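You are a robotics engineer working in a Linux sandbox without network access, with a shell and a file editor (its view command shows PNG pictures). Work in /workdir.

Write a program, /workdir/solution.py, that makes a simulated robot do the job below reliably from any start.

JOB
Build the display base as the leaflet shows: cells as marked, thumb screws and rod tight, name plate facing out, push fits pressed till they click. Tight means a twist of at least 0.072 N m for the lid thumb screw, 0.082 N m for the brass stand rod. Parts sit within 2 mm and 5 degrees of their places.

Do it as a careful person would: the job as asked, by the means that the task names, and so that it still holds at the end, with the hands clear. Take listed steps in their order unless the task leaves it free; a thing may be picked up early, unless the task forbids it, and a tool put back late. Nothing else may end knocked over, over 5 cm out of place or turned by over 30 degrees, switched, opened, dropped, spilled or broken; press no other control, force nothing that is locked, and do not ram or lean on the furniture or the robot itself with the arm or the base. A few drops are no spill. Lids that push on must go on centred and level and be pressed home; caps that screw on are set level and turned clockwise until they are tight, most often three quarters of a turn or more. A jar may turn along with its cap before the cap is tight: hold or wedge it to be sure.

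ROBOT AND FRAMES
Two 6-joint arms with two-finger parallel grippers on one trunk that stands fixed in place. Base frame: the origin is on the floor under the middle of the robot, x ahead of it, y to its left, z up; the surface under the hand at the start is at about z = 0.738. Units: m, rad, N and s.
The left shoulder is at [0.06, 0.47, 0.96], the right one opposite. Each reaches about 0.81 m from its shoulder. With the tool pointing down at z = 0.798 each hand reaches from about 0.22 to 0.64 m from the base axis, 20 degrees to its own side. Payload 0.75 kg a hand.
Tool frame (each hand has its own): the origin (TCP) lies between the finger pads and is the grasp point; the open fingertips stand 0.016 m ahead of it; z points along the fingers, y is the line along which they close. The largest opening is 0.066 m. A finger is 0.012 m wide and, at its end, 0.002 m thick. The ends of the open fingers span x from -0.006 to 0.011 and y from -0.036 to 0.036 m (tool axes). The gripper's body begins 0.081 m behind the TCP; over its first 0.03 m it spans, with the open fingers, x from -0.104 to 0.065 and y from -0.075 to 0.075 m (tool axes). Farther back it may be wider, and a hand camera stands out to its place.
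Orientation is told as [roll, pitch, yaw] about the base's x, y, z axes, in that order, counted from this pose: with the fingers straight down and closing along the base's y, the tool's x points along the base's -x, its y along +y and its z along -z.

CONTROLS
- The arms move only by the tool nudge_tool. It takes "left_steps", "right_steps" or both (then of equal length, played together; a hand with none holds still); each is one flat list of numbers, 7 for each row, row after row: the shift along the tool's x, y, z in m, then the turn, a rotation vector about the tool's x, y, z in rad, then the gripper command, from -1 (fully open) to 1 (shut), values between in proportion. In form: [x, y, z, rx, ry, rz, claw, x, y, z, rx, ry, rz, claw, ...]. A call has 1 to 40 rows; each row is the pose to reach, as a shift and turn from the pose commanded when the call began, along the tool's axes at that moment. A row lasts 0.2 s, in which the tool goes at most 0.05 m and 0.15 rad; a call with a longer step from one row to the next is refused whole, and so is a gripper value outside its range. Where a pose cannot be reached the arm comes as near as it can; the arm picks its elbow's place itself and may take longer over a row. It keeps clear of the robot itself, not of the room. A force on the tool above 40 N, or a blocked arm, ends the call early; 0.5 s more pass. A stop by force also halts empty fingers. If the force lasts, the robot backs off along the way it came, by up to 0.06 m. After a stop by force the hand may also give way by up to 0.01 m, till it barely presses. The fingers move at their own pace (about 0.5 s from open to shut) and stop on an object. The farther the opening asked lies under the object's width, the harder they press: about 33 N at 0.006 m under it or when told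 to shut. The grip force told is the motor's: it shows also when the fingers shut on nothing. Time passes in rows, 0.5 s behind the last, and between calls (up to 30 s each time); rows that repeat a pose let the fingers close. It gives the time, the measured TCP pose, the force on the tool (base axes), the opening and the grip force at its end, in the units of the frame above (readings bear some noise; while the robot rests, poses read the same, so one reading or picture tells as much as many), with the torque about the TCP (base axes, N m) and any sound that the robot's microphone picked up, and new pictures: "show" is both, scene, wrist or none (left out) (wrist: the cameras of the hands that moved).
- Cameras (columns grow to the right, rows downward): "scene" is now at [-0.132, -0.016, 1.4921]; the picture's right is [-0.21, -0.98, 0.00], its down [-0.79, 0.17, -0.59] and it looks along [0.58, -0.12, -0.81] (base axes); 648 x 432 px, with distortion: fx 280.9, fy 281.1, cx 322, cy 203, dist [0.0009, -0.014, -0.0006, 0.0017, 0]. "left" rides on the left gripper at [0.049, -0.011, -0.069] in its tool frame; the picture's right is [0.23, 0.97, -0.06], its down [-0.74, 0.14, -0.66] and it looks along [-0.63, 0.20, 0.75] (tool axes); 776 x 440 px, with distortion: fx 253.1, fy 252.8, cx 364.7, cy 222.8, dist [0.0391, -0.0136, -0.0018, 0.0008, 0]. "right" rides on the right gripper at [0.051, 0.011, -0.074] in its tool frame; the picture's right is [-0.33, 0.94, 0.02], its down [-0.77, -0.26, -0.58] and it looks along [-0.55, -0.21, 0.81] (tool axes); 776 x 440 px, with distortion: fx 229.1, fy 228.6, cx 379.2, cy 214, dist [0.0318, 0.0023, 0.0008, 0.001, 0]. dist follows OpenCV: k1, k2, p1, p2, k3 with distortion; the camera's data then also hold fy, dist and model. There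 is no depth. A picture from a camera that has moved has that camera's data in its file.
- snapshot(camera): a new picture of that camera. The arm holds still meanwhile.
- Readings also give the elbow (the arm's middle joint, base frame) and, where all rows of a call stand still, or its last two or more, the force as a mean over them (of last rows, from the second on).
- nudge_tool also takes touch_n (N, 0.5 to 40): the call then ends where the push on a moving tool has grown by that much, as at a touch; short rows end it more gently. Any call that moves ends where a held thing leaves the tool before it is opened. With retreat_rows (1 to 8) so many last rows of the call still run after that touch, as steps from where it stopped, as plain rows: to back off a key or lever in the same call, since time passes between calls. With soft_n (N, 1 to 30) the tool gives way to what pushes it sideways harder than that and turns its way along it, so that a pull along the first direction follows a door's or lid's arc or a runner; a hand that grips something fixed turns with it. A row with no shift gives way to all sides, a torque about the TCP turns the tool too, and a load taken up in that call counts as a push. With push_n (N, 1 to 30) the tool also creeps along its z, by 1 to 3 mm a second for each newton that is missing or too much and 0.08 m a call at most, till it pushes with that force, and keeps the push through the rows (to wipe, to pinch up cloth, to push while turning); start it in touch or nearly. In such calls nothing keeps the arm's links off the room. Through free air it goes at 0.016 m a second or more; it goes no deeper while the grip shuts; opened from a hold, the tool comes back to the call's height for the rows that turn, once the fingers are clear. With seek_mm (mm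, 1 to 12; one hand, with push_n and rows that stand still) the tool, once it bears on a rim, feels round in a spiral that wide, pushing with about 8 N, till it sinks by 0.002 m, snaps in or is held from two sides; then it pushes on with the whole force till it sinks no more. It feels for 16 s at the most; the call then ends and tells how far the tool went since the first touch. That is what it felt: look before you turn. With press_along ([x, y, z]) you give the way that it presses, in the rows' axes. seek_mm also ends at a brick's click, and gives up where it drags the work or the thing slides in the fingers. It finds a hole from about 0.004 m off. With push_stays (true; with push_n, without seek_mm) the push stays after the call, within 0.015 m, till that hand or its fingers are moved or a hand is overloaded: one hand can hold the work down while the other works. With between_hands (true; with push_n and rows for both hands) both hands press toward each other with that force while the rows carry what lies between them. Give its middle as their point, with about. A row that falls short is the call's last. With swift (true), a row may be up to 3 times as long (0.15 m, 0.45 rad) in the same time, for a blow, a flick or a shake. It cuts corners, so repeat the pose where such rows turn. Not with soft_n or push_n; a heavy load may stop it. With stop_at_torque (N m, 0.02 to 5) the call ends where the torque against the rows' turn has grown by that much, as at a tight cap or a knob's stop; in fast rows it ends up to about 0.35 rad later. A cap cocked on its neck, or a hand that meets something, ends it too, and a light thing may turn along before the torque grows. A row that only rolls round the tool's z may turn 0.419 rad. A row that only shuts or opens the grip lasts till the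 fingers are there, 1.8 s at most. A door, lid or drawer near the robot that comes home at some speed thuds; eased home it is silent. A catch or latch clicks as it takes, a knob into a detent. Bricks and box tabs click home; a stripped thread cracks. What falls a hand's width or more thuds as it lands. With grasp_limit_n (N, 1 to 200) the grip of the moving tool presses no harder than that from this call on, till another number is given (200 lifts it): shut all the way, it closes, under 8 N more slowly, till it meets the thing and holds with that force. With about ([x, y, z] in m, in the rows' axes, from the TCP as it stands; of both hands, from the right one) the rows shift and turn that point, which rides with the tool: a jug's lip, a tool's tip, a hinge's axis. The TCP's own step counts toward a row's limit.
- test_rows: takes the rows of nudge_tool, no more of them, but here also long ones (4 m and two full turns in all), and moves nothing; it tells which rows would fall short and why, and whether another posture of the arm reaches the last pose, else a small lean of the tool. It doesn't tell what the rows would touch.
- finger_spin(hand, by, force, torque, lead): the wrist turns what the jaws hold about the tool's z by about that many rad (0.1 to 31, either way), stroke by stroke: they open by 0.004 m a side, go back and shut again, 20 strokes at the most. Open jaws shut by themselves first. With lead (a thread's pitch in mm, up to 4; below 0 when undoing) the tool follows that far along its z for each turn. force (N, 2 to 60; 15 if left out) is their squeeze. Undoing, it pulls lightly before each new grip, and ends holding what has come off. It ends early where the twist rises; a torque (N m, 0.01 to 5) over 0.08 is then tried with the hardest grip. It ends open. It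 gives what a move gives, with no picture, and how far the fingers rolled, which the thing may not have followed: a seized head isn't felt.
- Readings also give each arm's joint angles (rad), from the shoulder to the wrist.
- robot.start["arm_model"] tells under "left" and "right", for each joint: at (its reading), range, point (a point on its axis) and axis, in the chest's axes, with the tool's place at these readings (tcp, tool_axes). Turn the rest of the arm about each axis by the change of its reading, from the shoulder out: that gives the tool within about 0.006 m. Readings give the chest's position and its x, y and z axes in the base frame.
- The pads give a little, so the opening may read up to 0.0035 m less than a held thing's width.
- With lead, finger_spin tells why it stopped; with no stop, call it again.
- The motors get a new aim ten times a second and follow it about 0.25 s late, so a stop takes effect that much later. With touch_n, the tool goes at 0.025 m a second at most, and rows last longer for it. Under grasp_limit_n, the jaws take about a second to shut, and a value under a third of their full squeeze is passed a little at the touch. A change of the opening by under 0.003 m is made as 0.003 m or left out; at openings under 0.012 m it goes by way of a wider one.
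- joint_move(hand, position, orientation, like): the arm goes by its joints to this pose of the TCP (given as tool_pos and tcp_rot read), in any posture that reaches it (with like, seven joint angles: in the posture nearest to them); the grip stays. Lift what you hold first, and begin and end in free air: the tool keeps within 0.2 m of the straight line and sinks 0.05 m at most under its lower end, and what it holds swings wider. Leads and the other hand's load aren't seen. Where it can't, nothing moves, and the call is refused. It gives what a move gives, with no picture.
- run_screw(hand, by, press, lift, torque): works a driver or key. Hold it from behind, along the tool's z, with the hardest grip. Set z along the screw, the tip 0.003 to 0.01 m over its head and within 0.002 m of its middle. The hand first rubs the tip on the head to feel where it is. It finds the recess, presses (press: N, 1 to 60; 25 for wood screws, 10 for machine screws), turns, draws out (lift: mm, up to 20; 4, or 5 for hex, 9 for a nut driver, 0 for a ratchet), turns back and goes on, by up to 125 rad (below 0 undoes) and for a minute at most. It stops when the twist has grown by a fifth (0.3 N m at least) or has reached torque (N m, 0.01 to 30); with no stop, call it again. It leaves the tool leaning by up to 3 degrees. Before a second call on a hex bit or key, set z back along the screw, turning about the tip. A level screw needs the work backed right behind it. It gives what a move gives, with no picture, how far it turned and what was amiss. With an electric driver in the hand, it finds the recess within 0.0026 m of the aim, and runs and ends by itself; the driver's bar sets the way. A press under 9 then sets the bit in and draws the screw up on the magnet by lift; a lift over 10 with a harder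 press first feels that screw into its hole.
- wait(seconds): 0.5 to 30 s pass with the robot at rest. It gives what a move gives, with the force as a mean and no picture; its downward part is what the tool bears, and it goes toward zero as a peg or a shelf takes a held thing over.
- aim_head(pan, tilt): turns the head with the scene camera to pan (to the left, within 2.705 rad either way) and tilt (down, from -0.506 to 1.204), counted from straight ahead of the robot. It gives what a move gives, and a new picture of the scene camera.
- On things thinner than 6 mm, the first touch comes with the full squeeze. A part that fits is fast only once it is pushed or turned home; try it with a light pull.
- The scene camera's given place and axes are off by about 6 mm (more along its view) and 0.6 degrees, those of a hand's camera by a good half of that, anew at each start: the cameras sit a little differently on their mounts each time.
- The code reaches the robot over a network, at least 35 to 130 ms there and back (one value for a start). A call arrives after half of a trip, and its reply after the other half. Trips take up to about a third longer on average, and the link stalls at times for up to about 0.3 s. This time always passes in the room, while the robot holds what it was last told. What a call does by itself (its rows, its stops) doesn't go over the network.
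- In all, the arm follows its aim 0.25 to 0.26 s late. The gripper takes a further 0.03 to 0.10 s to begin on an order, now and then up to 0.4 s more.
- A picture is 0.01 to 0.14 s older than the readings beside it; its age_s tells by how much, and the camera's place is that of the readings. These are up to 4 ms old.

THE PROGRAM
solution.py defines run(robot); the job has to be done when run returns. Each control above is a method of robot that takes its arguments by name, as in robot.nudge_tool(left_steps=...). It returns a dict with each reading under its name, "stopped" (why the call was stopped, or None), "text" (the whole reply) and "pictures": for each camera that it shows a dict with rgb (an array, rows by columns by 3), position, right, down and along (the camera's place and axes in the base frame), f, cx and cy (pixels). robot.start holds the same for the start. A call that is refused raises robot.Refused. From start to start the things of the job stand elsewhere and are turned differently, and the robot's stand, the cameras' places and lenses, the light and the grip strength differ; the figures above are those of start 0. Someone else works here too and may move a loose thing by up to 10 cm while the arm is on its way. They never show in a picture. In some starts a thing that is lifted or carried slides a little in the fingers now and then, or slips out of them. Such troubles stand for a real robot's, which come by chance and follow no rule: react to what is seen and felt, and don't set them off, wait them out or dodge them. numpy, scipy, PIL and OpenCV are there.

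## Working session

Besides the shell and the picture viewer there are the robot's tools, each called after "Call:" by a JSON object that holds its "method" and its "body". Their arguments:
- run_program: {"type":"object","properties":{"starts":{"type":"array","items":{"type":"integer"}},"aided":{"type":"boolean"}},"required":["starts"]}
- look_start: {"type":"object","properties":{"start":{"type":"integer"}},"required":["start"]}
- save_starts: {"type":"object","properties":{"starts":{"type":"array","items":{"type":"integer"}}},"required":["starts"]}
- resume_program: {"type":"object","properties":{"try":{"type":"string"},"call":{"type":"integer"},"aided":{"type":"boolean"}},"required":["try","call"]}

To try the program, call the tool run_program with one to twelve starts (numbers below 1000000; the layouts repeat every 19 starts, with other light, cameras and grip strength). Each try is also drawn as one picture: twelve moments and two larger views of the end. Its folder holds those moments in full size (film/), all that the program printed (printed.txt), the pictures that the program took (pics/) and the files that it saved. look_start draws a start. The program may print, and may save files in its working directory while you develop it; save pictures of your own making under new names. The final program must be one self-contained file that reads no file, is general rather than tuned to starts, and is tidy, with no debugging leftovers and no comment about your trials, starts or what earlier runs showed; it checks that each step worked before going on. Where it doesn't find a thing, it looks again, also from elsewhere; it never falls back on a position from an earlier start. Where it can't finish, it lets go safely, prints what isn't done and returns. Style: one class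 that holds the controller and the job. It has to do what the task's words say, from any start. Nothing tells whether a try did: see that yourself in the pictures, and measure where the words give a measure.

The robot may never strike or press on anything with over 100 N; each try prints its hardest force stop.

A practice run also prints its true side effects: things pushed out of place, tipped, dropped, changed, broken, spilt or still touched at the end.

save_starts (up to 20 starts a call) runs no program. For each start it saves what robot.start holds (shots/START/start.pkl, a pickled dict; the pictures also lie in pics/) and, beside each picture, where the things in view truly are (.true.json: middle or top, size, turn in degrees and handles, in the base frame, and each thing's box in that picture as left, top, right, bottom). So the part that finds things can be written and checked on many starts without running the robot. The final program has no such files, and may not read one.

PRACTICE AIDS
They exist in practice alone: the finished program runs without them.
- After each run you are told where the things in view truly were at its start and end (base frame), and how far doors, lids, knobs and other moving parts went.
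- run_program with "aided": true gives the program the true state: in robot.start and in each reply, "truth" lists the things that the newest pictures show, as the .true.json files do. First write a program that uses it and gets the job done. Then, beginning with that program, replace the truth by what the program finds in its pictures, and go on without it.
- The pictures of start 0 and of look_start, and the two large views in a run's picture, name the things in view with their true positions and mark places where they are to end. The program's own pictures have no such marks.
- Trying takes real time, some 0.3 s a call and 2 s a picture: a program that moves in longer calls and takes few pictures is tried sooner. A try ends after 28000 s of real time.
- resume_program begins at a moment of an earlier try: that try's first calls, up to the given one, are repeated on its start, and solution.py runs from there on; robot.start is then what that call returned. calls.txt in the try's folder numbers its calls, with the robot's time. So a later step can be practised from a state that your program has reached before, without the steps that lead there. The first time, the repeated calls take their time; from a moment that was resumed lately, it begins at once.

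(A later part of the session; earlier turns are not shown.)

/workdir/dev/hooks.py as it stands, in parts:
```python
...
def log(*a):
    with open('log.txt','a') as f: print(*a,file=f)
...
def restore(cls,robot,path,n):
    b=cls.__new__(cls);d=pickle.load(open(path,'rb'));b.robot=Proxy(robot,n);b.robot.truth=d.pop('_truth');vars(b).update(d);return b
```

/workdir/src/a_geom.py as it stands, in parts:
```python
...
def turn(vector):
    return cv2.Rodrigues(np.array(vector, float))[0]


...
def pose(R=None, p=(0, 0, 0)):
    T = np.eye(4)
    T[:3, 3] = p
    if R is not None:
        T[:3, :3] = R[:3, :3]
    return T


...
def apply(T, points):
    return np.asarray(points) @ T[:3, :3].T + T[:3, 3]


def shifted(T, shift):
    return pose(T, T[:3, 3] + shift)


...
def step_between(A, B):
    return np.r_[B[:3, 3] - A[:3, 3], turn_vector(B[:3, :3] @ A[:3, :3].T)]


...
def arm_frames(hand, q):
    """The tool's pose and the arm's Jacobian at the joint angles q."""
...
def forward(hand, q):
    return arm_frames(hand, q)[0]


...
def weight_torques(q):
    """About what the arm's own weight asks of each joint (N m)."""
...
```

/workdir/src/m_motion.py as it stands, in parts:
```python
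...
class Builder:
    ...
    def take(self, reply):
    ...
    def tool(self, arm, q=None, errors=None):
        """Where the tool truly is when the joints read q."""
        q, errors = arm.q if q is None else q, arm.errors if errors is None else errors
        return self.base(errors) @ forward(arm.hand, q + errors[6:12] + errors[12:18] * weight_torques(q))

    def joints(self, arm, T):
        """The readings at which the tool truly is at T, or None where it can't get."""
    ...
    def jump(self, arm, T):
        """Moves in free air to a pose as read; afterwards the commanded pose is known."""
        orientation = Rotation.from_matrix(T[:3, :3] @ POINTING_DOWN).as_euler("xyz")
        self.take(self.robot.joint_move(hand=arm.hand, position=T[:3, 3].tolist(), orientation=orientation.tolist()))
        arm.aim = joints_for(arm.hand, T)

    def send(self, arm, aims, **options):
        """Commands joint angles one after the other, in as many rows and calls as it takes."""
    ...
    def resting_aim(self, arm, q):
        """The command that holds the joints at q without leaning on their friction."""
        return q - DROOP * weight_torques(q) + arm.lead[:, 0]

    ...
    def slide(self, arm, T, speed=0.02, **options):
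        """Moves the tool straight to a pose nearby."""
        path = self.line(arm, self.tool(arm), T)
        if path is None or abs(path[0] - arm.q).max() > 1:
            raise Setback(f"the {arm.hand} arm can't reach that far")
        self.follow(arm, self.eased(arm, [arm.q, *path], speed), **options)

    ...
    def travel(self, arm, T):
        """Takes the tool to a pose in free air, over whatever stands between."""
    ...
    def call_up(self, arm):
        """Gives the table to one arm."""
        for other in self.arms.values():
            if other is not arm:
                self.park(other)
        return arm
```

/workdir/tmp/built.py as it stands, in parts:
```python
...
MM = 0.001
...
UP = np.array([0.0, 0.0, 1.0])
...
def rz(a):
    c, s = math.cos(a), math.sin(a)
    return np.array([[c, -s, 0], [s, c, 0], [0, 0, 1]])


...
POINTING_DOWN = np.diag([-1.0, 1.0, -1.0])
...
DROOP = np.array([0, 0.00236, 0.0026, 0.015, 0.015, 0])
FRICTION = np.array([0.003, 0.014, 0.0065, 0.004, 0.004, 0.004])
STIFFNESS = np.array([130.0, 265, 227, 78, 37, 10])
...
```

```bash
cd /workdir && cat runs/007_start13/log.txt | cut -c1-170 | grep -v fin; grep -A1 base runs/007_start0/log.txt; grep fin runs/007_start13/log.txt | head -4
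```

```text
 [4] follow r 23 to [ 88.76 -37.68 235.3 ] miss [-2.06  0.5   1.07  0.15  0.08 -0.1 ] F [-4.7 -5.  -1.7]
 [5] calib True [-2.42 22.26  2.72 -1.03  1.86 -4.96] scale 0.9935 0.1s
 [6] follow r 14 to [ 39.54  69.68 199.45] miss [ 1.96 -0.12 -0.59  0.31 -0.14  0.04] F [-8.2 -6.7 -1.7]
 [7] calib True [-2.6   0.32 -5.3  -0.14  0.15  0.08] scale 0.9777 0.2s
 [8] follow r 12 to [  93.75 -121.82  200.39] miss [-0.73 -0.82 -0.12 -0.01  0.    0.38] F [ 5.   5.  -0.3]
 [9] calib True [-0.04 -0.85 -4.31 -0.13 -0.01 -0.09] scale 0.9665 0.1s
 [10] follow r 35 to [186.07 -96.96 198.32] miss [ 0.58 -0.42 -2.64 -0.32 -0.36 -0.69] F [-5.1 -4.8 -0.6]
 [11] calib True [-0.18 -0.22  0.21 -0.04  0.01  0.05] scale 0.9663 0.2s
 [12] follow r 24 to [ 372.25 -121.97  208.73] miss [ 0.69  0.18  1.94  0.11 -0.13  0.4 ] F [6.2 0.2 0.4]
 [13] calib True [-0.31  0.31  0.44  0.11  0.04 -0.01] scale 0.9669 0.1s
 [14] follow r 12 to [453.56  -7.27 215.14] miss [-0.18 -0.1   1.24  0.09  0.15 -0.15] F [-6.   0.6 -0.1]
 [15] calib False [ 0.02 -0.03  0.05  0.01  0.01  0.  ] scale 0.9669 0.1s
 [16] follow r 27 to [263.    94.41 207.01] miss [ 0.99  1.61 -0.89  0.52  0.06 -0.08] F [-2.4 -1.   0.5]
 [17] calib True [ 0.15 -0.11  0.04 -0.02 -0.02 -0.08] scale 0.9674 0.2s
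 [18] follow r 15 to [163.18  78.54 221.11] miss [-0.39 -0.31 -4.26 -0.66 -0.33  0.64] F [10.   6.2  0.4]
 [19] calib True [ 0.06  0.02 -0.15 -0.03 -0.01 -0.  ] scale 0.9670 0.2s
 [20] follow r 11 to [110.71 -60.5  218.11] miss [-0.92 -2.22  0.64  0.12  0.15  0.31] F [3.8 6.1 0.6]
 [21] calib True [-0.07 -0.25 -0.01 -0.02 -0.01  0.08] scale 0.9669 0.2s
 [22] follow r 31 to [ 585.5  -264.64  285.11] miss [ 0.34  0.65  2.1   0.35 -0.25 -0.04] F [ 3.1 -2.2  0.3]
 [23] follow l 30 to [-63.13 -25.79 235.  ] miss [ 0.93  1.09  1.25  0.51 -0.13  0.02] F [-3.9  5.4 -0.8]
 [24] calib True [ -6.6   23.18 -10.18  -0.12   2.96  -3.78] scale 0.9669 0.1s
 [26] follow l 46 to [-104.35   80.03  215.42] miss [ 0.17 -0.74 -2.3  -0.29  0.03  0.06] F [ 5.6 -4.1 -0.8]
 [27] calib True [ 1.61  0.22 -0.27  0.06 -0.03 -0.58] scale 0.9669 0.2s
 [28] follow l 25 to [ -42.97 -113.62  203.93] miss [-0.85  0.02  0.51 -0.44 -0.04  0.22] F [-3.3  4.8 -0.5]
 [29] calib True [-1.72 -0.41 -0.3   0.14  0.06  0.05] scale 0.9669 0.2s
 [30] follow l 16 to [-210.13 -131.87  212.25] miss [ 1.12  1.08  3.08  0.15 -0.29  0.13] F [ 4.  -4.3 -0.5]
 [31] calib True [-0.22 -0.04  0.33  0.04 -0.04 -0.01] scale 0.9669 0.1s
 [32] follow l 20 to [-304.63  -90.39  201.22] miss [-1.8  -0.44 -3.06 -0.23  0.47 -0.45] F [-5.1  2.8 -0.7]
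 [33] calib True [-0.02  0.28 -0.01  0.07 -0.02  0.01] scale 0.9669 0.2s
 [34] follow l 18 to [-473.63  -21.86  208.86] miss [ 1.14 -0.38  1.08  0.02  0.16 -0.1 ] F [6.1 1.  0.8]
 [35] calib True [-0.61  0.11  0.2   0.07 -0.    0.02] scale 0.9669 0.1s
 [36] follow l 33 to [-276.01   22.15  202.02] miss [ 0.86  0.74 -0.14 -0.17 -0.32  0.03] F [-3.8  3.5 -1.3]
 [37] calib True [-0.08  0.03  0.1   0.05  0.03  0.07] scale 0.9669 0.2s
 [38] follow l 11 to [-223.2    74.3   211.03] miss [-1.2   2.62  1.23  0.22 -0.11  0.27] F [-6.3  3.6 -1.6]
 [39] calib True [ 0.14  0.03  0.09 -0.01 -0.   -0.  ] scale 0.9669 0.2s
 [40] follow l 15 to [-71.68 -53.39 206.93] miss [-1.37 -1.16  1.1  -0.05  0.23 -0.28] F [-2.4  4.3 -0.6]
 [41] calib True [0.12 0.11 0.04 0.03 0.03 0.01] scale 0.9669 0.2s
left base [  0.67  19.64 -10.63  -0.     0.05  -0.68] off [ 0.3   0.31 -0.48  1.07  1.92  3.89] sag [ 0.   -0.03 -0.8   0.42  0.67  0.  ] mount [ 0.98  1.33 -2.09 -0.08 -
 lead [[-1.45  1.38  3.68  1.87 -0.31 -3.49]
 [ 3.79 12.1   7.37  4.66  2.47  0.4 ]]
    kit [-0.34  0.24 -0.31  0.14 -0.08 -0.01] 2.3
    kit [-0.16 -0.05  0.6   0.11 -0.02 -0.04] 2.1
    kit [ 0.02 -0.02 -0.14  0.11  0.05  0.04] 1.1
    kit [0.33 0.08 0.31 0.07 0.15 0.11] 2.0
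    kit [ 0.14  0.09  0.21  0.    0.08 -0.01] 1.0
    kit [ 0.42  0.2   0.63 -0.46  0.2  -0.05] 3.2
    kit [ 0.04  0.08 -0.24 -0.16 -0.02 -0.04] 1.0
    kit [-0.41  0.19 -0.44  0.04 -0.12  0.04] 2.6
    kit [-0.   -0.33 -0.22 -0.03 -0.15 -0.02] 2.5
right base [-4.18 16.42 -7.49 -0.01 -0.04  0.16] off [-0.86  0.02  0.28  1.73 -1.54  3.85] sag [ 0.   -0.21  0.36  1.77  6.83  0.  ] mount [ 1.3   2.24 -8.55  0.2  -0.29 
 lead [[-2.29  5.45 -0.44  0.34 -0.78 -0.64]
 [ 1.54 14.19 10.57  1.86  1.29  3.09]]
    kit [-0.14 -0.55  0.1  -0.11 -0.05 -0.02] 2.7
    kit [ 0.2  -0.1  -0.09 -0.03 -0.03  0.04] 1.3
    kit [ 0.19  0.37  0.25  0.38 -0.02 -0.  ] 2.1
    kit [-0.08 -0.07 -0.08 -0.02  0.02 -0.  ] 0.7
    kit [ 0.12 -0.37  0.54 -0.15 -0.06 -0.  ] 1.7
    kit [0.15 0.32 0.14 0.07 0.18 0.18] 3.5
    kit [-0.35  0.05 -0.1   0.09 -0.01  0.05] 1.9
    kit [ 0.    0.35 -0.14  0.02  0.02 -0.04] 1.8
== saved state at call 41
left base [-2.36  6.89  0.59  0.06 -0.09  0.  ] off [ 1.38 -0.69  0.26 -5.37 -0.46 -0.92] sag [0.   0.25 1.12 5.07 0.28 0.  ] mount [ 1.7   0.89 -1.23 -0.16  0.33 -0.48] 
 lead [[-0.87 -0.78 -3.04 -0.34  1.67  2.35]
--
right base [ 1.92 -2.03  1.06 -0.05 -0.02 -0.03] off [-0.15  0.31 -0.18  0.04 -1.36  2.16] sag [ 0.   -0.34 -0.03  5.87  4.44  0.  ] mount [-0.81 -2.97 -2.52  0.15  0.35  0.17] 
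 lead [[ 0.12  4.69  0.14  0.27 -2.53 -0.82]
    fin [-0.06  0.08  0.02  0.23 -0.09  0.13] 1.1
    fin [-0.02  0.07 -0.1   0.19 -0.13  0.11] 1.1
    fin [-0.07  0.06  0.06  0.05 -0.12  0.06] 0.9
    fin [-0.03  0.05 -0.1   0.19 -0.17  0.08] 1.3
```

```bash
cd /workdir && cat > solution.py <<'E'
import sys; sys.path.insert(0,'/workdir/dev')
from devrun import *
def run(robot):
    t=time.time();b=restore(Dev,robot,'/workdir/runs/007_start0/state_survey.pkl',37)
    a=b.call_up(b.arms['right']);rng=np.random.default_rng(0)
    T=pose(rz(.5)@POINTING_DOWN,(.0,-.115,.08));b.travel(a,T);tip=np.array([3.8,0,15.2])*MM
    for k in range(6):
        G=shifted(T,rng.normal(size=3)*.004);log('target')
        for i in range(4):
            t1=time.time();b.slide(a,G);t1=time.time()-t1;q=a.q
            log('     dq',(a.q-b.joints(a,G))*1e3,'lead',(a.aim-a.q+DROOP*weight_torques(a.q))*1e3,round(t1,2))
            if k<2: b.take(b.robot.wait(seconds=1));log('     drift',(a.q-q)*1e3)
    log(a.lead.T*1e3)
    for j in range(6):
        base=b.resting_aim(a,a.q);b.send(a,[base]);q0=a.q;o=[]
        for d in (.5,1,1.5,2,2.5,3,2,1,.5,0,-.5,-1):
            aim=base.copy();aim[j]+=d*max(FRICTION[j],.005);b.send(a,[aim,aim]);o.append(((aim[j]-base[j])*1e3,(a.q[j]-q0[j])*1e3))
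        log('joint',j,np.array(o).T,(a.q-q0)*1e3)
    print('calls',b.robot.n,'time',time.time()-t,b.robot.wall)
E
```

```text
(no output)
```

Call:
{"method": "resume_program", "body": {"try": "007_start0", "call": 37}}

```text
start 0: the program ran to its end; ended at 224 s after 112 calls; force stops 0; side effects: none; picture: runs/008_start0/film.png
truly, at the start (base frame, m): base lid middle [0.566, -0.283, 0.755], turned 95.0 degrees; name plate middle [0.368, -0.329, 0.758], turned 82.0 degrees; battery cell middle [0.412, 0.286, 0.753], turned 133.0 degrees; battery cell middle [0.491, 0.169, 0.753], turned -112.0 degrees; battery cell middle [0.453, 0.076, 0.754], turned -96.0 degrees; dimmer board middle [0.397, 0.209, 0.77], turned 6.0 degrees; flasher module middle [0.321, 0.22, 0.752], turned -106.0 degrees; lid thumb screw middle [0.426, -0.347, 0.754], turned 75.0 degrees; lid thumb screw middle [0.388, -0.277, 0.754], turned 176.0 degrees; dimmer cap middle [0.36, -0.229, 0.754], turned 39.0 degrees; uplight lamp middle [0.389, -0.205, 0.757], turned 86.0 degrees; uplight lamp middle [0.344, 0.143, 0.757], turned -126.0 degrees; brass stand rod middle [0.516, 0.249, 0.814], turned 124.0 degrees; hull mount middle [0.584, 0.249, 0.76], turned -144.0 degrees; display base box middle [0.488, -0.09, 0.763], turned -86.0 degrees; display base board middle [0.469, -0.091, 0.755], turned -86.0 degrees
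truly, at the end (base frame, m): base lid middle [0.566, -0.283, 0.755], turned 95.0 degrees; name plate middle [0.368, -0.329, 0.758], turned 82.0 degrees; battery cell middle [0.412, 0.286, 0.753], turned 133.0 degrees; battery cell middle [0.491, 0.169, 0.753], turned -112.0 degrees; battery cell middle [0.453, 0.076, 0.754], turned -96.0 degrees; dimmer board middle [0.397, 0.209, 0.77], turned 6.0 degrees; flasher module middle [0.321, 0.22, 0.752], turned -106.0 degrees; lid thumb screw middle [0.426, -0.347, 0.754], turned 75.0 degrees; lid thumb screw middle [0.388, -0.277, 0.754], turned 176.0 degrees; dimmer cap middle [0.36, -0.229, 0.754], turned 39.0 degrees; uplight lamp middle [0.389, -0.205, 0.757], turned 86.0 degrees; uplight lamp middle [0.344, 0.143, 0.757], turned -126.0 degrees; brass stand rod middle [0.516, 0.249, 0.814], turned 124.0 degrees; hull mount middle [0.584, 0.249, 0.76], turned -144.0 degrees; display base board middle [0.469, -0.091, 0.755], turned -86.0 degrees; display base box middle [0.488, -0.09, 0.763], turned -86.0 degrees
calls 149 time 93.23551487922668 93.01544761657715
```

```bash
cd /workdir && cat runs/008*/log.txt | sed 's/ to \[[^]]*\]//; s/ F \[.*//' | cut -c1-150
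```

```text
 [38] follow l 31 miss [ 0.61  0.58  2.7   0.5   0.08 -0.28]
 [39] follow r 24 miss [-1.05  2.35 -1.07  0.17  0.09  0.25]
target
 [40] follow r 3 miss [-0.09 -0.91 -3.9  -0.59 -0.22 -0.27]
     dq [-0.46 10.64 -4.93  5.34  4.14  1.68] lead [  5.56 -20.2   15.77  -2.19  -3.34   7.11] 1.2
     drift [0. 0. 0. 0. 0. 0.]
 [42] follow r 2 miss [ 0.41 -2.07 -0.98 -0.22 -0.27  0.02]
     dq [ 2.63  0.    3.7  -0.49  2.38  2.47] lead [  2.8  -17.5   11.96  -1.61  -7.1   -5.34] 0.86
     drift [-0.11 -0.56  0.28 -0.07  0.28 -2.08]
 [44] follow r 2 miss [ 0.34  1.17 -0.42  0.26  0.27  0.14]
     dq [-2.25 -1.56  4.48  0.17 -9.46 -4.79] lead [-1.45 11.3  -5.61 -1.25  2.91 -0.53] 1.18
     drift [0. 0. 0. 0. 0. 0.]
 [46] follow r 2 miss [-0.8   0.83  0.16  0.06  0.04 -0.43]
     dq [ 0.01  2.54 -5.27 -0.25  1.54  7.69] lead [ 3.66  8.55  0.41 -1.3  -2.37  0.96] 0.91
     drift [-0.02 -0.05 -1.04  0.    1.09 -0.02]
target
 [48] follow r 2 miss [ 0.56 -0.96 -0.57 -0.19 -0.32  0.25]
     dq [ 1.23  1.52 -0.66 -1.67  5.48 -2.37] lead [  2.44 -19.53  14.58   0.12  -7.96  -1.03] 0.84
     drift [0. 0. 0. 0. 0. 0.]
 [50] follow r 2 miss [ 0.65 -1.07 -0.23  0.12 -0.06 -0.03]
     dq [ 1.55 -3.71  7.71 -2.5  -4.67  3.31] lead [ -3.42 -15.62   6.73   1.35  -2.1   -0.6 ] 0.89
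     drift [0. 0. 0. 0. 0. 0.]
 [52] follow r 1 miss [-0.94  0.64  0.98  0.16  0.09  0.03]
     dq [ 0.74 -0.07 -3.56 -0.96  0.51  0.74] lead [-3.91 10.14  0.33  1.93 -1.86 -3.  ] 0.75
     drift [-0.02  0.59 -0.71 -0.    0.12 -0.02]
 [54] follow r 2 miss [ 0.45  0.35  0.16  0.02 -0.12  0.02]
     dq [-0.44  0.28 -1.11 -1.98  2.09  0.06] lead [ -3.24 -16.98  10.86   3.61  -5.73  -2.89] 1.08
     drift [0. 0. 0. 0. 0. 0.]
target
 [56] follow r 3 miss [-1.21  0.29  0.65  0.27  0.27  0.14]
     dq [ 1.33 -1.81  0.89 -0.02 -5.64 -1.11] lead [-4.75 11.88  4.33  2.83  0.53 -1.75] 0.95
 [57] follow r 2 miss [ 0.28  0.01  0.33  0.02  0.12 -0.03]
     dq [-0.91 -2.16  2.76  1.38 -2.31 -1.01] lead [-3.49 13.63 -2.9   0.06  2.18  1.38] 0.76
 [58] follow r 1 miss [ 0.21  0.42 -1.69 -0.23 -0.03 -0.15]
     dq [-1.92  5.15 -3.13  2.8   1.12 -0.66] lead [ 4.15  7.71  0.72 -2.74  0.58  1.87] 0.76
 [59] follow r 2 miss [-0.38 -0.57 -0.49  0.01 -0.21  0.02]
     dq [ 2.51  1.88 -1.61 -3.16  2.18  3.6 ] lead [  1.4  -19.32  12.26   0.68  -3.08  -1.95] 0.87
target
 [60] follow r 4 miss [-0.32 -0.96 -0.65  0.06 -0.08  0.02]
     dq [ 2.57 -0.06  2.58 -1.96 -2.22  3.06] lead [-0.32  9.32 -2.67  5.21  2.76 -3.71] 1.43
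 [61] follow r 1 miss [ 0.39  0.34  1.14 -0.28  0.04 -0.03]
     dq [-2.65 -0.26 -3.78  4.49  6.85 -4.13] lead [-2.57 -4.57  1.59  0.42 -4.52  0.04] 0.73
 [62] follow r 1 miss [ 1.46 -0.14 -0.88 -0.29 -0.16 -0.15]
     dq [-2.53  1.28  0.94  1.94  3.31 -0.83] lead [ 3.22 -6.13 11.52 -3.25 -7.56 -0.21] 0.73
 [63] follow r 2 miss [0.22 1.03 0.67 0.25 0.16 0.26]
     dq [-1.28 -2.51  2.12 -1.49 -4.68 -5.05] lead [  3.89 -16.51  -1.8   -1.43  -2.3    4.63] 0.87
target
 [64] follow r 3 miss [ 0.68 -0.08  0.42  0.25  0.16  0.26]
     dq [-0.32 -5.52  8.73 -1.4  -8.3  -4.12] lead [ 3.77 15.49 -9.98  3.3   6.65  7.03] 1.06
 [65] follow r 2 miss [-0.62 -0.09 -1.43 -0.29 -0.15 -0.15]
     dq [ 0.23  6.97 -7.64  2.15  6.17  1.85] lead [ 3.45  7.79  0.55  0.88 -1.34  4.05] 0.88
 [66] follow r 2 miss [ 0.13 -0.84  0.2  -0.08  0.04 -0.15]
     dq [ 0.46 -2.14  3.27  1.69 -0.71  2.25] lead [  0.24 -15.94   8.15  -4.05  -3.41  -1.76] 1.16
 [67] follow r 1 miss [ 0.19  0.25  0.5   0.11 -0.05  0.08]
     dq [ 0.17 -1.15  0.27 -2.26  0.19 -0.22] lead [-2.28 11.04 -2.23 -1.51  0.18 -1.27] 0.81
target
 [68] follow r 3 miss [-0.66 -0.16 -1.73 -0.04 -0.02  0.25]
     dq [ 1.08  4.39 -1.62  0.25 -2.05 -3.46] lead [ -3.34 -20.42  10.16   1.43  -1.5    2.11] 0.9
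 [69] follow r 2 miss [ 0.99 -1.16  0.05 -0.29 -0.16 -0.26]
     dq [-0.39 -1.32  2.27  1.97  4.59  3.3 ] lead [ -2.71 -18.3    7.58  -2.44  -3.78   2.29] 0.79
 [70] follow r 2 miss [ 0.46  0.17  0.28  0.11 -0.05 -0.15]
     dq [-0.06 -1.53  1.77 -2.35 -0.91  3.62] lead [ 3.29 11.37 -4.19 -0.04 -2.32 -2.82] 0.78
 [71] follow r 1 miss [-0.88  1.15  0.79  0.21  0.01 -0.15]
     dq [ 0.6   1.53 -5.8  -2.94  1.69  4.52] lead [-0.37  9.62  1.94  5.   -3.68 -6.4 ] 0.68
[[ 0.23 -4.37  4.72  2.23 -3.19 -1.95]
 [ 3.06 14.5   4.79  2.15  0.4   2.85]]
joint 0 [[ 2.5   5.    7.5  10.   12.5  15.   10.    5.    2.5   0.   -2.5  -5.  ]
 [ 0.    2.02  3.99  5.85  9.58 13.46 13.43  9.39  8.1   5.53  2.63  0.33]] [ 0.33  0.25  1.05 -0.05 -1.3  -2.64]
joint 1 [[  7.    14.    21.    28.    35.    42.    28.    14.     7.     0.    -7.   -14.  ]
 [ -0.27   0.17   5.39  16.77  18.23  26.05  26.52  27.53  20.92  10.7    8.41   2.3 ]] [ 0.17  2.3  -1.94  1.4   4.45 -4.47]
joint 2 [[ 3.25  6.5   9.75 13.   16.25 19.5  13.    6.5   3.25  0.   -3.25 -6.5 ]
 [ 3.21  1.46  2.85  2.41 12.63 20.45 17.16  8.8   6.48 -0.31 -1.11 -1.09]] [-0.03 -0.68 -1.09  0.13 -5.51  1.88]
joint 3 [[ 2.5   5.    7.5  10.   12.5  15.   10.    5.    2.5   0.   -2.5  -5.  ]
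 [ 5.75  5.75  5.75  5.75 13.96 13.96 13.94 11.17 11.17 -1.65 -1.65 -1.65]] [ 0.5   0.87 -1.25 -1.65 -1.28  3.26]
joint 4 [[ 2.5   5.    7.5  10.   12.5  15.   10.    5.    2.5   0.   -2.5  -5.  ]
 [ 0.    0.    3.82  3.82  3.82  6.23  6.6   6.83  6.83 -1.47 -1.47 -1.47]] [-0.14 -0.47  0.87  4.34 -1.47 -1.16]
joint 5 [[ 2.5   5.    7.5  10.   12.5  15.   10.    5.    2.5   0.   -2.5  -5.  ]
 [ 0.    0.    7.06  7.06  7.06  7.06  7.06  7.06  7.06  7.58 -1.49 -1.49]] [ 1.76 -1.1   2.03  2.66 -3.66 -1.49]
```

```bash
cd /workdir && cat > solution.py <<'E'
import sys; sys.path.insert(0,'/workdir/dev')
from devrun import *
def run(robot):
    t=time.time();b=restore(Dev,robot,'/workdir/runs/007_start0/state_survey.pkl',37)
    a=b.call_up(b.arms['right']);rng=np.random.default_rng(0)
    T=pose(rz(.5)@POINTING_DOWN,(.0,-.115,.1));b.travel(a,T);q0=b.joints(a,T);way=np.array([1,1,-1,1,1,1.])
    def test(name,f,n=7):
        R=[];X=[]
        for k in range(n):
            q=q0+rng.normal(size=6)*.002;aim=q-DROOP*weight_torques(q);b.send(a,[aim+d for d in f]);R.append((aim+f[-1]-a.q+DROOP*weight_torques(q))*1e3);X.append(step_between(b.tool(a,q),b.tool(a))*U)
        log(name,'mean',np.mean(R,0),'sd',np.std(R,0),'cart sd',np.std(X,0)[:3])
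    for name,prof in (('step',[-40,-40,-40,0,0]),('ramp10',[-40,-40,-30,-20,-10,0,0]),('ramp3',[-40,-40,-30,-24,-20,-16,-12,-9,-6,-3,0,0]),('ramp1',[-40,-40,-30,-20]+list(range(-15,1))+[0])):
        test(name,[way*p*MM*[1,1.3,1,1,1,1] for p in prof])
    F=np.array([.004,.016,.008,.006,.006,.006])
    test('dither',[F*(-1)**k*x for k,x in enumerate(np.linspace(2.5,0,24))]+[0*F])
    test('dither2',[F*(-1)**(k//2)*x for k,x in enumerate(np.linspace(2,0,36))]+[0*F])
    for j in (5,3):
        base=q0-DROOP*weight_torques(q0);b.send(a,[base]);q1=a.q;o=[]
        for d in range(1,16):
            aim=base.copy();aim[j]+=d*.002;far=aim.copy();far[0]+=.05;b.send(a,[far,aim,aim] if j==5 else [aim,aim]);o.append(((aim[j]-base[j])*1e3,(a.q[j]-q1[j])*1e3,b.robot.last['right_joint angles'][j+1]*1e3))
        log('joint',j,np.array(o).T)
    print('calls',b.robot.n,'time',time.time()-t,b.robot.wall)
E
```

```text
(no output)
```

Call:
{"method": "resume_program", "body": {"try": "007_start0", "call": 37}}

```text
start 0: the program ran to its end; ended at 325 s after 76 calls; force stops 0; side effects: none; picture: runs/009_start0/film.png
truly, at the start (base frame, m): base lid middle [0.566, -0.283, 0.755], turned 95.0 degrees; name plate middle [0.368, -0.329, 0.758], turned 82.0 degrees; battery cell middle [0.412, 0.286, 0.753], turned 133.0 degrees; battery cell middle [0.491, 0.169, 0.753], turned -112.0 degrees; battery cell middle [0.453, 0.076, 0.754], turned -96.0 degrees; dimmer board middle [0.397, 0.209, 0.77], turned 6.0 degrees; flasher module middle [0.321, 0.22, 0.752], turned -106.0 degrees; lid thumb screw middle [0.426, -0.347, 0.754], turned 75.0 degrees; lid thumb screw middle [0.388, -0.277, 0.754], turned 176.0 degrees; dimmer cap middle [0.36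, -0.229, 0.754], turned 39.0 degrees; uplight lamp middle [0.389, -0.205, 0.757], turned 86.0 degrees; uplight lamp middle [0.344, 0.143, 0.757], turned -126.0 degrees; brass stand rod middle [0.516, 0.249, 0.814], turned 124.0 degrees; hull mount middle [0.584, 0.249, 0.76], turned -144.0 degrees; display base box middle [0.488, -0.09, 0.763], turned -86.0 degrees; display base board middle [0.469, -0.091, 0.755], turned -86.0 degrees
truly, at the end (base frame, m): base lid middle [0.566, -0.283, 0.755], turned 95.0 degrees; name plate middle [0.368, -0.329, 0.758], turned 82.0 degrees; battery cell middle [0.412, 0.286, 0.753], turned 133.0 degrees; battery cell middle [0.491, 0.169, 0.753], turned -112.0 degrees; battery cell middle [0.453, 0.076, 0.754], turned -96.0 degrees; dimmer board middle [0.397, 0.209, 0.77], turned 6.0 degrees; flasher module middle [0.321, 0.22, 0.752], turned -106.0 degrees; lid thumb screw middle [0.426, -0.347, 0.754], turned 75.0 degrees; lid thumb screw middle [0.388, -0.277, 0.754], turned 176.0 degrees; dimmer cap middle [0.36, -0.229, 0.754], turned 39.0 degrees; uplight lamp middle [0.389, -0.205, 0.757], turned 86.0 degrees; uplight lamp middle [0.344, 0.143, 0.757], turned -126.0 degrees; brass stand rod middle [0.516, 0.249, 0.814], turned 124.0 degrees; hull mount middle [0.584, 0.249, 0.76], turned -144.0 degrees; display base board middle [0.469, -0.091, 0.755], turned -86.0 degrees; display base box middle [0.488, -0.09, 0.763], turned -86.0 degrees
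calls 113 time 158.94640445709229 158.62170886993408
```

```bash
cd /workdir && cat runs/009*/log.txt | sed 's/ to \[[^]]*\]//; s/ F \[.*//' | cut -c1-190
```

```text
 [38] follow l 31 miss [ 0.51  0.6   2.6   0.5   0.08 -0.27]
 [39] follow r 23 miss [-1.08  2.27 -1.76  0.17  0.09  0.37]
step mean [-2.37 12.87 -6.04  4.13  4.04  1.41] sd [0.77 1.85 3.56 1.07 2.42 1.89] cart sd [0.68 0.37 0.33]
ramp10 mean [ 2.12 11.38 -3.75  4.26  2.7   2.64] sd [1.77 1.57 2.89 1.85 2.87 3.44] cart sd [0.63 0.74 0.39]
ramp3 mean [ 2.76 12.59 -5.08  4.85  3.37  2.57] sd [1.39 2.07 2.75 1.68 2.56 2.78] cart sd [0.48 0.43 0.42]
ramp1 mean [ 4.06 10.94 -2.22  3.25  1.2   3.83] sd [0.69 2.04 3.44 1.06 2.78 2.23] cart sd [0.31 0.42 0.37]
dither mean [ 0.04 -0.37  2.56  1.98 -0.81 -0.49] sd [1.86 3.67 2.69 1.25 2.27 1.59] cart sd [1.02 0.62 1.97]
dither2 mean [ 0.67 -2.89  1.96  0.81  0.07  0.69] sd [0.75 3.61 2.75 1.18 2.09 1.31] cart sd [0.69 0.49 1.57]
joint 5 [[   2.      4.      6.      8.     10.     12.     14.     16.     18.     20.     22.     24.     26.     28.     30.  ]
 [   0.24    4.85    3.33    6.87    8.76   10.66   12.79   15.19   20.67   23.56   22.75   23.13   26.88   26.5    28.76]
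 [1831.   1836.   1834.   1838.   1840.   1841.   1845.   1847.   1852.   1854.   1854.   1854.   1859.   1857.   1861.  ]]
joint 3 [[ 2.    4.    6.    8.   10.   12.   14.   16.   18.   20.   22.   24.   26.   28.   30.  ]
 [ 5.72  5.72  5.72  5.72 11.41 11.41 11.41 17.32 17.32 17.32 24.29 24.29 24.29 29.92 29.92]
 [ 2.    2.    2.    2.    9.    9.    9.   16.   16.   16.   21.   21.   21.   28.   28.  ]]
```

```bash
cd /workdir && cat > solution.py <<'E'
import sys; sys.path.insert(0,'/workdir/dev')
from devrun import *
def run(robot):
    t=time.time();b=restore(Dev,robot,'/workdir/runs/007_start0/state_survey.pkl',37)
    a=b.call_up(b.arms['right']);tip=np.array([3.8,0,15.2])*MM;a.claw=1
    def st(n): log(n,'tip',apply(b.tool(a),tip)*1e3,'rot',step_between(T,b.tool(a))[3:]*57,'lead',(a.aim-a.q+DROOP*weight_torques(a.q))*1e3,'F',b.kit[:3,:3].T@b.robot.last.get('right_mean force',a.force),b.robot.last['right_moment'],b.robot.last['stopped'])
    for p,R in (((0,-.115),np.eye(3)),((-.09,-.115),turn([.3,.4,0]))):
        T=pose(R@rz(.5)@POINTING_DOWN,(*p,.0))@pose(p=-tip);b.travel(a,shifted(T,.05*UP));b.slide(a,shifted(T,.005*UP));st('above')
        q=b.joints(a,shifted(T,-.001*UP));J=arm_frames('right',q)[1]
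        for F in (5,10,15,20,25,30,35):
            aim=q-DROOP*weight_torques(q)-J[2]*F/STIFFNESS;r=b.send(a,[aim]*3);st(F)
            if r: break
        b.slide(a,shifted(T,.03*UP),learn=False);st('up');b.slide(a,shifted(T,.004*UP));st('above')
        r=b.send(a,[a.aim]*20,push_n=15,press_along=(-forward('right',a.aim)[2,:3]).tolist());st('push');log([l for l in b.robot.last['text'].splitlines() if l[:5] not in ('left_','right','chest','clock','head ')])
        r=b.send(a,[a.aim]*3);st('after')
        b.send(a,[b.resting_aim(a,b.joints(a,shifted(T,.06*UP)))]*3);st('up');b.jump(a,forward('right',a.aim));st('jump')
        b.slide(a,shifted(T,.015*UP))
        r=b.send(a,[b.resting_aim(a,b.joints(a,shifted(T,-.03*UP)))],touch_n=10);st('touch');log([l for l in b.robot.last['text'].splitlines() if l[:5] not in ('left_','right','chest','clock','head ')])
        b.send(a,[b.resting_aim(a,b.joints(a,shifted(T,.06*UP)))]*3);st('up');b.jump(a,forward('right',a.aim));st('jump')
    print('calls',b.robot.n,'time',time.time()-t,b.robot.wall)
E
```

```text
(no output)
```

Call:
{"method": "resume_program", "body": {"try": "007_start0", "call": 37}}

```text
start 0: the program ran to its end; ended at 166 s after 39 calls; force stops 1, the hardest at 47 N; side effects: none; picture: runs/010_start0/film.png
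truly, at the start (base frame, m): base lid middle [0.566, -0.283, 0.755], turned 95.0 degrees; name plate middle [0.368, -0.329, 0.758], turned 82.0 degrees; battery cell middle [0.412, 0.286, 0.753], turned 133.0 degrees; battery cell middle [0.491, 0.169, 0.753], turned -112.0 degrees; battery cell middle [0.453, 0.076, 0.754], turned -96.0 degrees; dimmer board middle [0.397, 0.209, 0.77], turned 6.0 degrees; flasher module middle [0.321, 0.22, 0.752], turned -106.0 degrees; lid thumb screw middle [0.426, -0.347, 0.754], turned 75.0 degrees; lid thumb screw middle [0.388, -0.277, 0.754], turned 176.0 degrees; dimmer cap middle [0.36, -0.229, 0.754], turned 39.0 degrees; uplight lamp middle [0.389, -0.205, 0.757], turned 86.0 degrees; uplight lamp middle [0.344, 0.143, 0.757], turned -126.0 degrees; brass stand rod middle [0.516, 0.249, 0.814], turned 124.0 degrees; hull mount middle [0.584, 0.249, 0.76], turned -144.0 degrees; display base box middle [0.488, -0.09, 0.763], turned -86.0 degrees; display base board middle [0.469, -0.091, 0.755], turned -86.0 degrees
truly, at the end (base frame, m): base lid middle [0.566, -0.283, 0.755], turned 95.0 degrees; name plate middle [0.368, -0.328, 0.758], turned 82.0 degrees; battery cell middle [0.412, 0.286, 0.753], turned 133.0 degrees; battery cell middle [0.491, 0.169, 0.754], turned -112.0 degrees; battery cell middle [0.453, 0.076, 0.754], turned -96.0 degrees; dimmer board middle [0.397, 0.209, 0.77], turned 6.0 degrees; flasher module middle [0.321, 0.221, 0.752], turned -106.0 degrees; lid thumb screw middle [0.425, -0.346, 0.755], turned 75.0 degrees; dimmer cap middle [0.36, -0.229, 0.754], turned 39.0 degrees; uplight lamp middle [0.389, -0.204, 0.757], turned 86.0 degrees; uplight lamp middle [0.344, 0.143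, 0.757], turned -126.0 degrees; brass stand rod middle [0.516, 0.249, 0.814], turned 124.0 degrees; hull mount middle [0.584, 0.249, 0.76], turned -144.0 degrees; display base board middle [0.469, -0.091, 0.755], turned -86.0 degrees; display base box middle [0.488, -0.09, 0.763], turned -86.0 degrees; display base leaflet middle [0.773, 0.057, 0.871], turned -90.0 degrees
calls 76 time 132.44928240776062 132.27271342277527
```

```bash
cd /workdir && cat runs/010*/log.txt | grep -v follow | sed 's/  */ /g' | cut -c1-330
```

```text
above tip [ -0.9 -116.07 5.61] rot [ 0.18 0.3 -0.43] lead [ 2.39 14.84 3.07 1.44 1.9 -0.66] F [-0.28 0.42 2.2 ] [-0.11, 0.06, 0.03] None
5 tip [ -0.14 -116.49 1.08] rot [0.04 0.08 0.02] lead [-2.21 16.79 -1.84 -0.47 0.23 -1.58] F [ 1.56 -1.79 5.31] [0.0, 0.07, -0.03] None
10 tip [ -0.14 -116.49 1.18] rot [0.04 0.08 0.02] lead [-2.21 26.13 3.37 -0.46 -0.61 -1.58] F [ 0.95 -1.43 8.65] [-0.09, 0.05, 0.0] None
15 tip [ -0.13 -116.42 1.07] rot [-0.08 0.06 0.08] lead [-1.46 33.96 10.81 -2.21 -3.84 1.21] F [ 1.73 -2.24 16.47] [0.16, -0.06, -0.07] None
20 tip [ -0.1 -116.34 1.16] rot [-0.18 0.01 0.08] lead [-1.1 42.04 18.54 -2.81 -7.88 1.91] F [ 4.41 -4.5 22.39] [0.09, -0.06, -0.05] None
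25 tip [ -0.1 -116.21 1.06] rot [-0.02 -0.03 0.02] lead [-1.93 51.59 22.51 0.14 -6.26 -1.65] F [ 1.49 -1.55 27.52] [0.02, 0.18, -0.02] None
30 tip [ -0.01 -116.22 1.17] rot [-0.08 0.07 0.02] lead [-1.01 61.41 26.73 -2.2 -6.09 0.67] F [ 2.21 -2.31 30.23] [0.0, 0.07, 0.02] None
35 tip [ 0.12 -115.72 1.27] rot [-0.08 0.07 -0.09] lead [-0.75 3.51 1.11 0.16 2.28 -2.75] F [ 1.56 -2.16 38.21] [0.06, -0.1, 0.03] stopped in row 3 (right hand): the force on the tool passed its limit at 47 N (the readings are from after the stop); the commanded pose is now the measured one
up tip [ 1.52 -117.21 24.53] rot [-0.5 -0.33 0.36] lead [ -0.8 -16.52 -4.96 -3.78 6.71 1.23] F [-0.78 1.95 -3.6 ] [0.1, -0.06, -0.02] None
above tip [ -0.33 -114.63 3.78] rot [ 0.17 0.09 -0.04] lead [-1.16 14.44 -2.07 0.19 4.7 -0.89] F [ 2.22 -1.44 1.6 ] [-0.08, 0.04, 0.02] None
push tip [ -0.53 -114. 1.2 ] rot [ 0.21 0.24 -0.09] lead [ 0.09 9.06 -1.89 -1.55 12.36 0.38] F [ 6.24 -5.89 16.06] [-0.11, 0.15, 0.03] None
['stops so far: 1, the hardest at 47 N']
after tip [ -0.53 -114. 1.2 ] rot [ 0.21 0.24 -0.09] lead [ 0.09 9.06 -1.89 -1.55 12.36 0.38] F [ 6.12 -5.74 16.24] [-0.16, 0.14, 0.05] None
up tip [ 3.32 -118.54 38.74] rot [-1.09 -1.13 -0.05] lead [ -1.22 -36.54 -5.3 1.16 23.59 -5.43] F [-0.37 0.59 -3.25] [0.13, -0.04, -0.01] None
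jump tip [ 4.07 -118.94 49.55] rot [-1. -1.07 -0.05] lead [ -0.97 -13.82 -6.58 1.74 4.08 -5.42] F [-0.42 -0.28 -4.1 ] [0.14, -0.04, -0.01] None
touch tip [ -0.89 -114.47 1.28] rot [-0.02 0.09 0.42] lead [-0.75 1.07 4.55 0.9 -0.45 -0.46] F [ 1.63 -1.2 1.6 ] [0.05, -0.11, 0.06] stopped in row 1 (right hand): the force on the tool changed by as much as was asked; the commanded pose now lies on the row's line, as far along as the tool got
['stops so far: 1, the hardest at 47 N', "stopped in row 1 (right hand): the force on the tool changed by as much as was asked; the commanded pose now lies on the row's line, as far along as the tool got"]
up tip [ 3.58 -119.19 49.09] rot [-0.86 -0.74 0.24] lead [ -1. -13.98 -9.35 -0.98 8.32 4.47] F [-0.63 0.42 -2.81] [0.08, -0.07, -0.01] None
jump tip [ 3.68 -119.29 49.29] rot [-0.83 -0.78 0.13] lead [ -1.38 -13.37 -9.74 0.01 7.85 1.59] F [-0.65 0.84 -3.5 ] [0.13, -0.08, -0.03] None
above tip [ -88.42 -115.31 4.59] rot [-0.21 -0.14 0.08] lead [-1.92 11.47 -1.73 -4.07 -9.19 5.93] F [ 3.47 -4.02 1.1 ] [-0.14, 0.04, 0.04] None
5 tip [ -89.11 -114.41 3.26] rot [ 0.01 0.14 -0.09] lead [ 2.46 21.36 1.97 -5.51 8.01 5.21] F [ 2.33 -1.53 7.71] [0.05, -0.12, 0.03] None
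10 tip [ -88.93 -114.63 3.15] rot [-0.04 0.11 -0.19] lead [ 2.1 31.88 8.06 -3.14 19.86 0.76] F [ 1.56 -0.92 12.4 ] [0.14, -0.16, 0.0] None
15 tip [ -88.6 -114.9 3. ] rot [ 0.03 -0.19 0.22] lead [ 1.99 42.08 16.03 -1.49 27.5 7.35] F [-2.26 2.1 14.5 ] [0.19, -0.22, 0.08] None
20 tip [ -88.5 -115.33 2.65] rot [-0.16 -0.31 0.26] lead [ 2.01 51.63 24.48 -5.53 35.04 11.07] F [-2.83 2.25 19.77] [0.27, -0.28, 0.01] None
25 tip [ -87.98 -115.71 2.68] rot [-0.3 -0.61 0.31] lead [ 1.75 62.36 33.11 -1.71 39.43 8.36] F [-5.09 4.16 22.83] [0.3, -0.23, -0.01] None
30 tip [ -87.76 -115.73 2.77] rot [-0.34 -0.65 0.43] lead [ 2.55 73.05 39.79 -6.65 50.37 15.42] F [-7.26 6.09 30.55] [0.38, -0.41, 0.03] None
35 tip [ -87.24 -116. 2.69] rot [-0.62 -0.94 0.11] lead [ 1.79 83.08 50.04 2.79 52.45 0.24] F [-8.19 6.86 34.17] [0.45, -0.36, -0.02] None
up tip [ -89.42 -115.34 28.55] rot [ 0.08 -0.07 0.21] lead [ 2.43 -16.13 4.89 -3.09 3.45 4.4 ] F [-5.06 4.11 -4. ] [0.03, -0.03, -0.01] None
above tip [ -89.35 -114.09 4.1 ] rot [0.48 0.13 0.02] lead [ 0.52 12.95 -4.7 12.36 2.8 -11.57] F [ 2.46 -0.75 2.1 ] [-0.15, 0.05, 0.05] None
push tip [ -94.97 -109.13 3.19] rot [ 1.53 1.5 -0.05] lead [ 1.3 -1.08 5.83 7.88 36.86 -7.56] F [ 6.51 -4.97 15.17] [-0.1, -0.02, 0.05] None
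['stops so far: 1, the hardest at 47 N']
after tip [ -94.97 -109.13 3.19] rot [ 1.53 1.5 -0.05] lead [ 1.3 -1.08 5.83 7.88 36.86 -7.56] F [ 6.89 -5.48 16.27] [-0.14, 0.02, 0.0] None
up tip [ -88.17 -115.35 38.55] rot [-0.11 -0.52 0.06] lead [ 0.54 -42.82 -4.61 9.03 40.02 -7.78] F [-4.21 3.57 -3.34] [0.09, -0.05, -0.04] None
jump tip [ -86.7 -116.48 49.78] rot [-0.41 -0.78 0.07] lead [ 1.13 -16.51 -4.76 7.21 6.95 -6.32] F [-0.48 0.43 -4.2 ] [0.07, -0.1, 0.03] None
touch tip [ -92.69 -112.36 3.39] rot [0.68 0.45 0.24] lead [ 0.69 -3.14 1.31 -1.61 -1. -1.28] F [-0.69 1.84 0. ] [0.18, -0.08, -0.05] stopped in row 1 (right hand): the force on the tool changed by as much as was asked; the commanded pose now lies on the row's line, as far along as the tool got
['stops so far: 1, the hardest at 47 N', "stopped in row 1 (right hand): the force on the tool changed by as much as was asked; the commanded pose now lies on the row's line, as far along as the tool got"]
up tip [ -87.55 -118.12 50.59] rot [-1.01 -0.98 0.18] lead [ 0.67 -19.21 2.86 -11.32 -11.33 8.63] F [-3.43 2.7 -2.88] [0.08, -0.09, 0.02] None
jump tip [ -87.59 -116.23 51.86] rot [-0.5 -0.84 -0.02] lead [ 0.88 -17.46 1.85 3.51 -4.39 -5.09] F [-2.55 2.56 -4.3 ] [-0.08, 0.05, -0.01] None
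```

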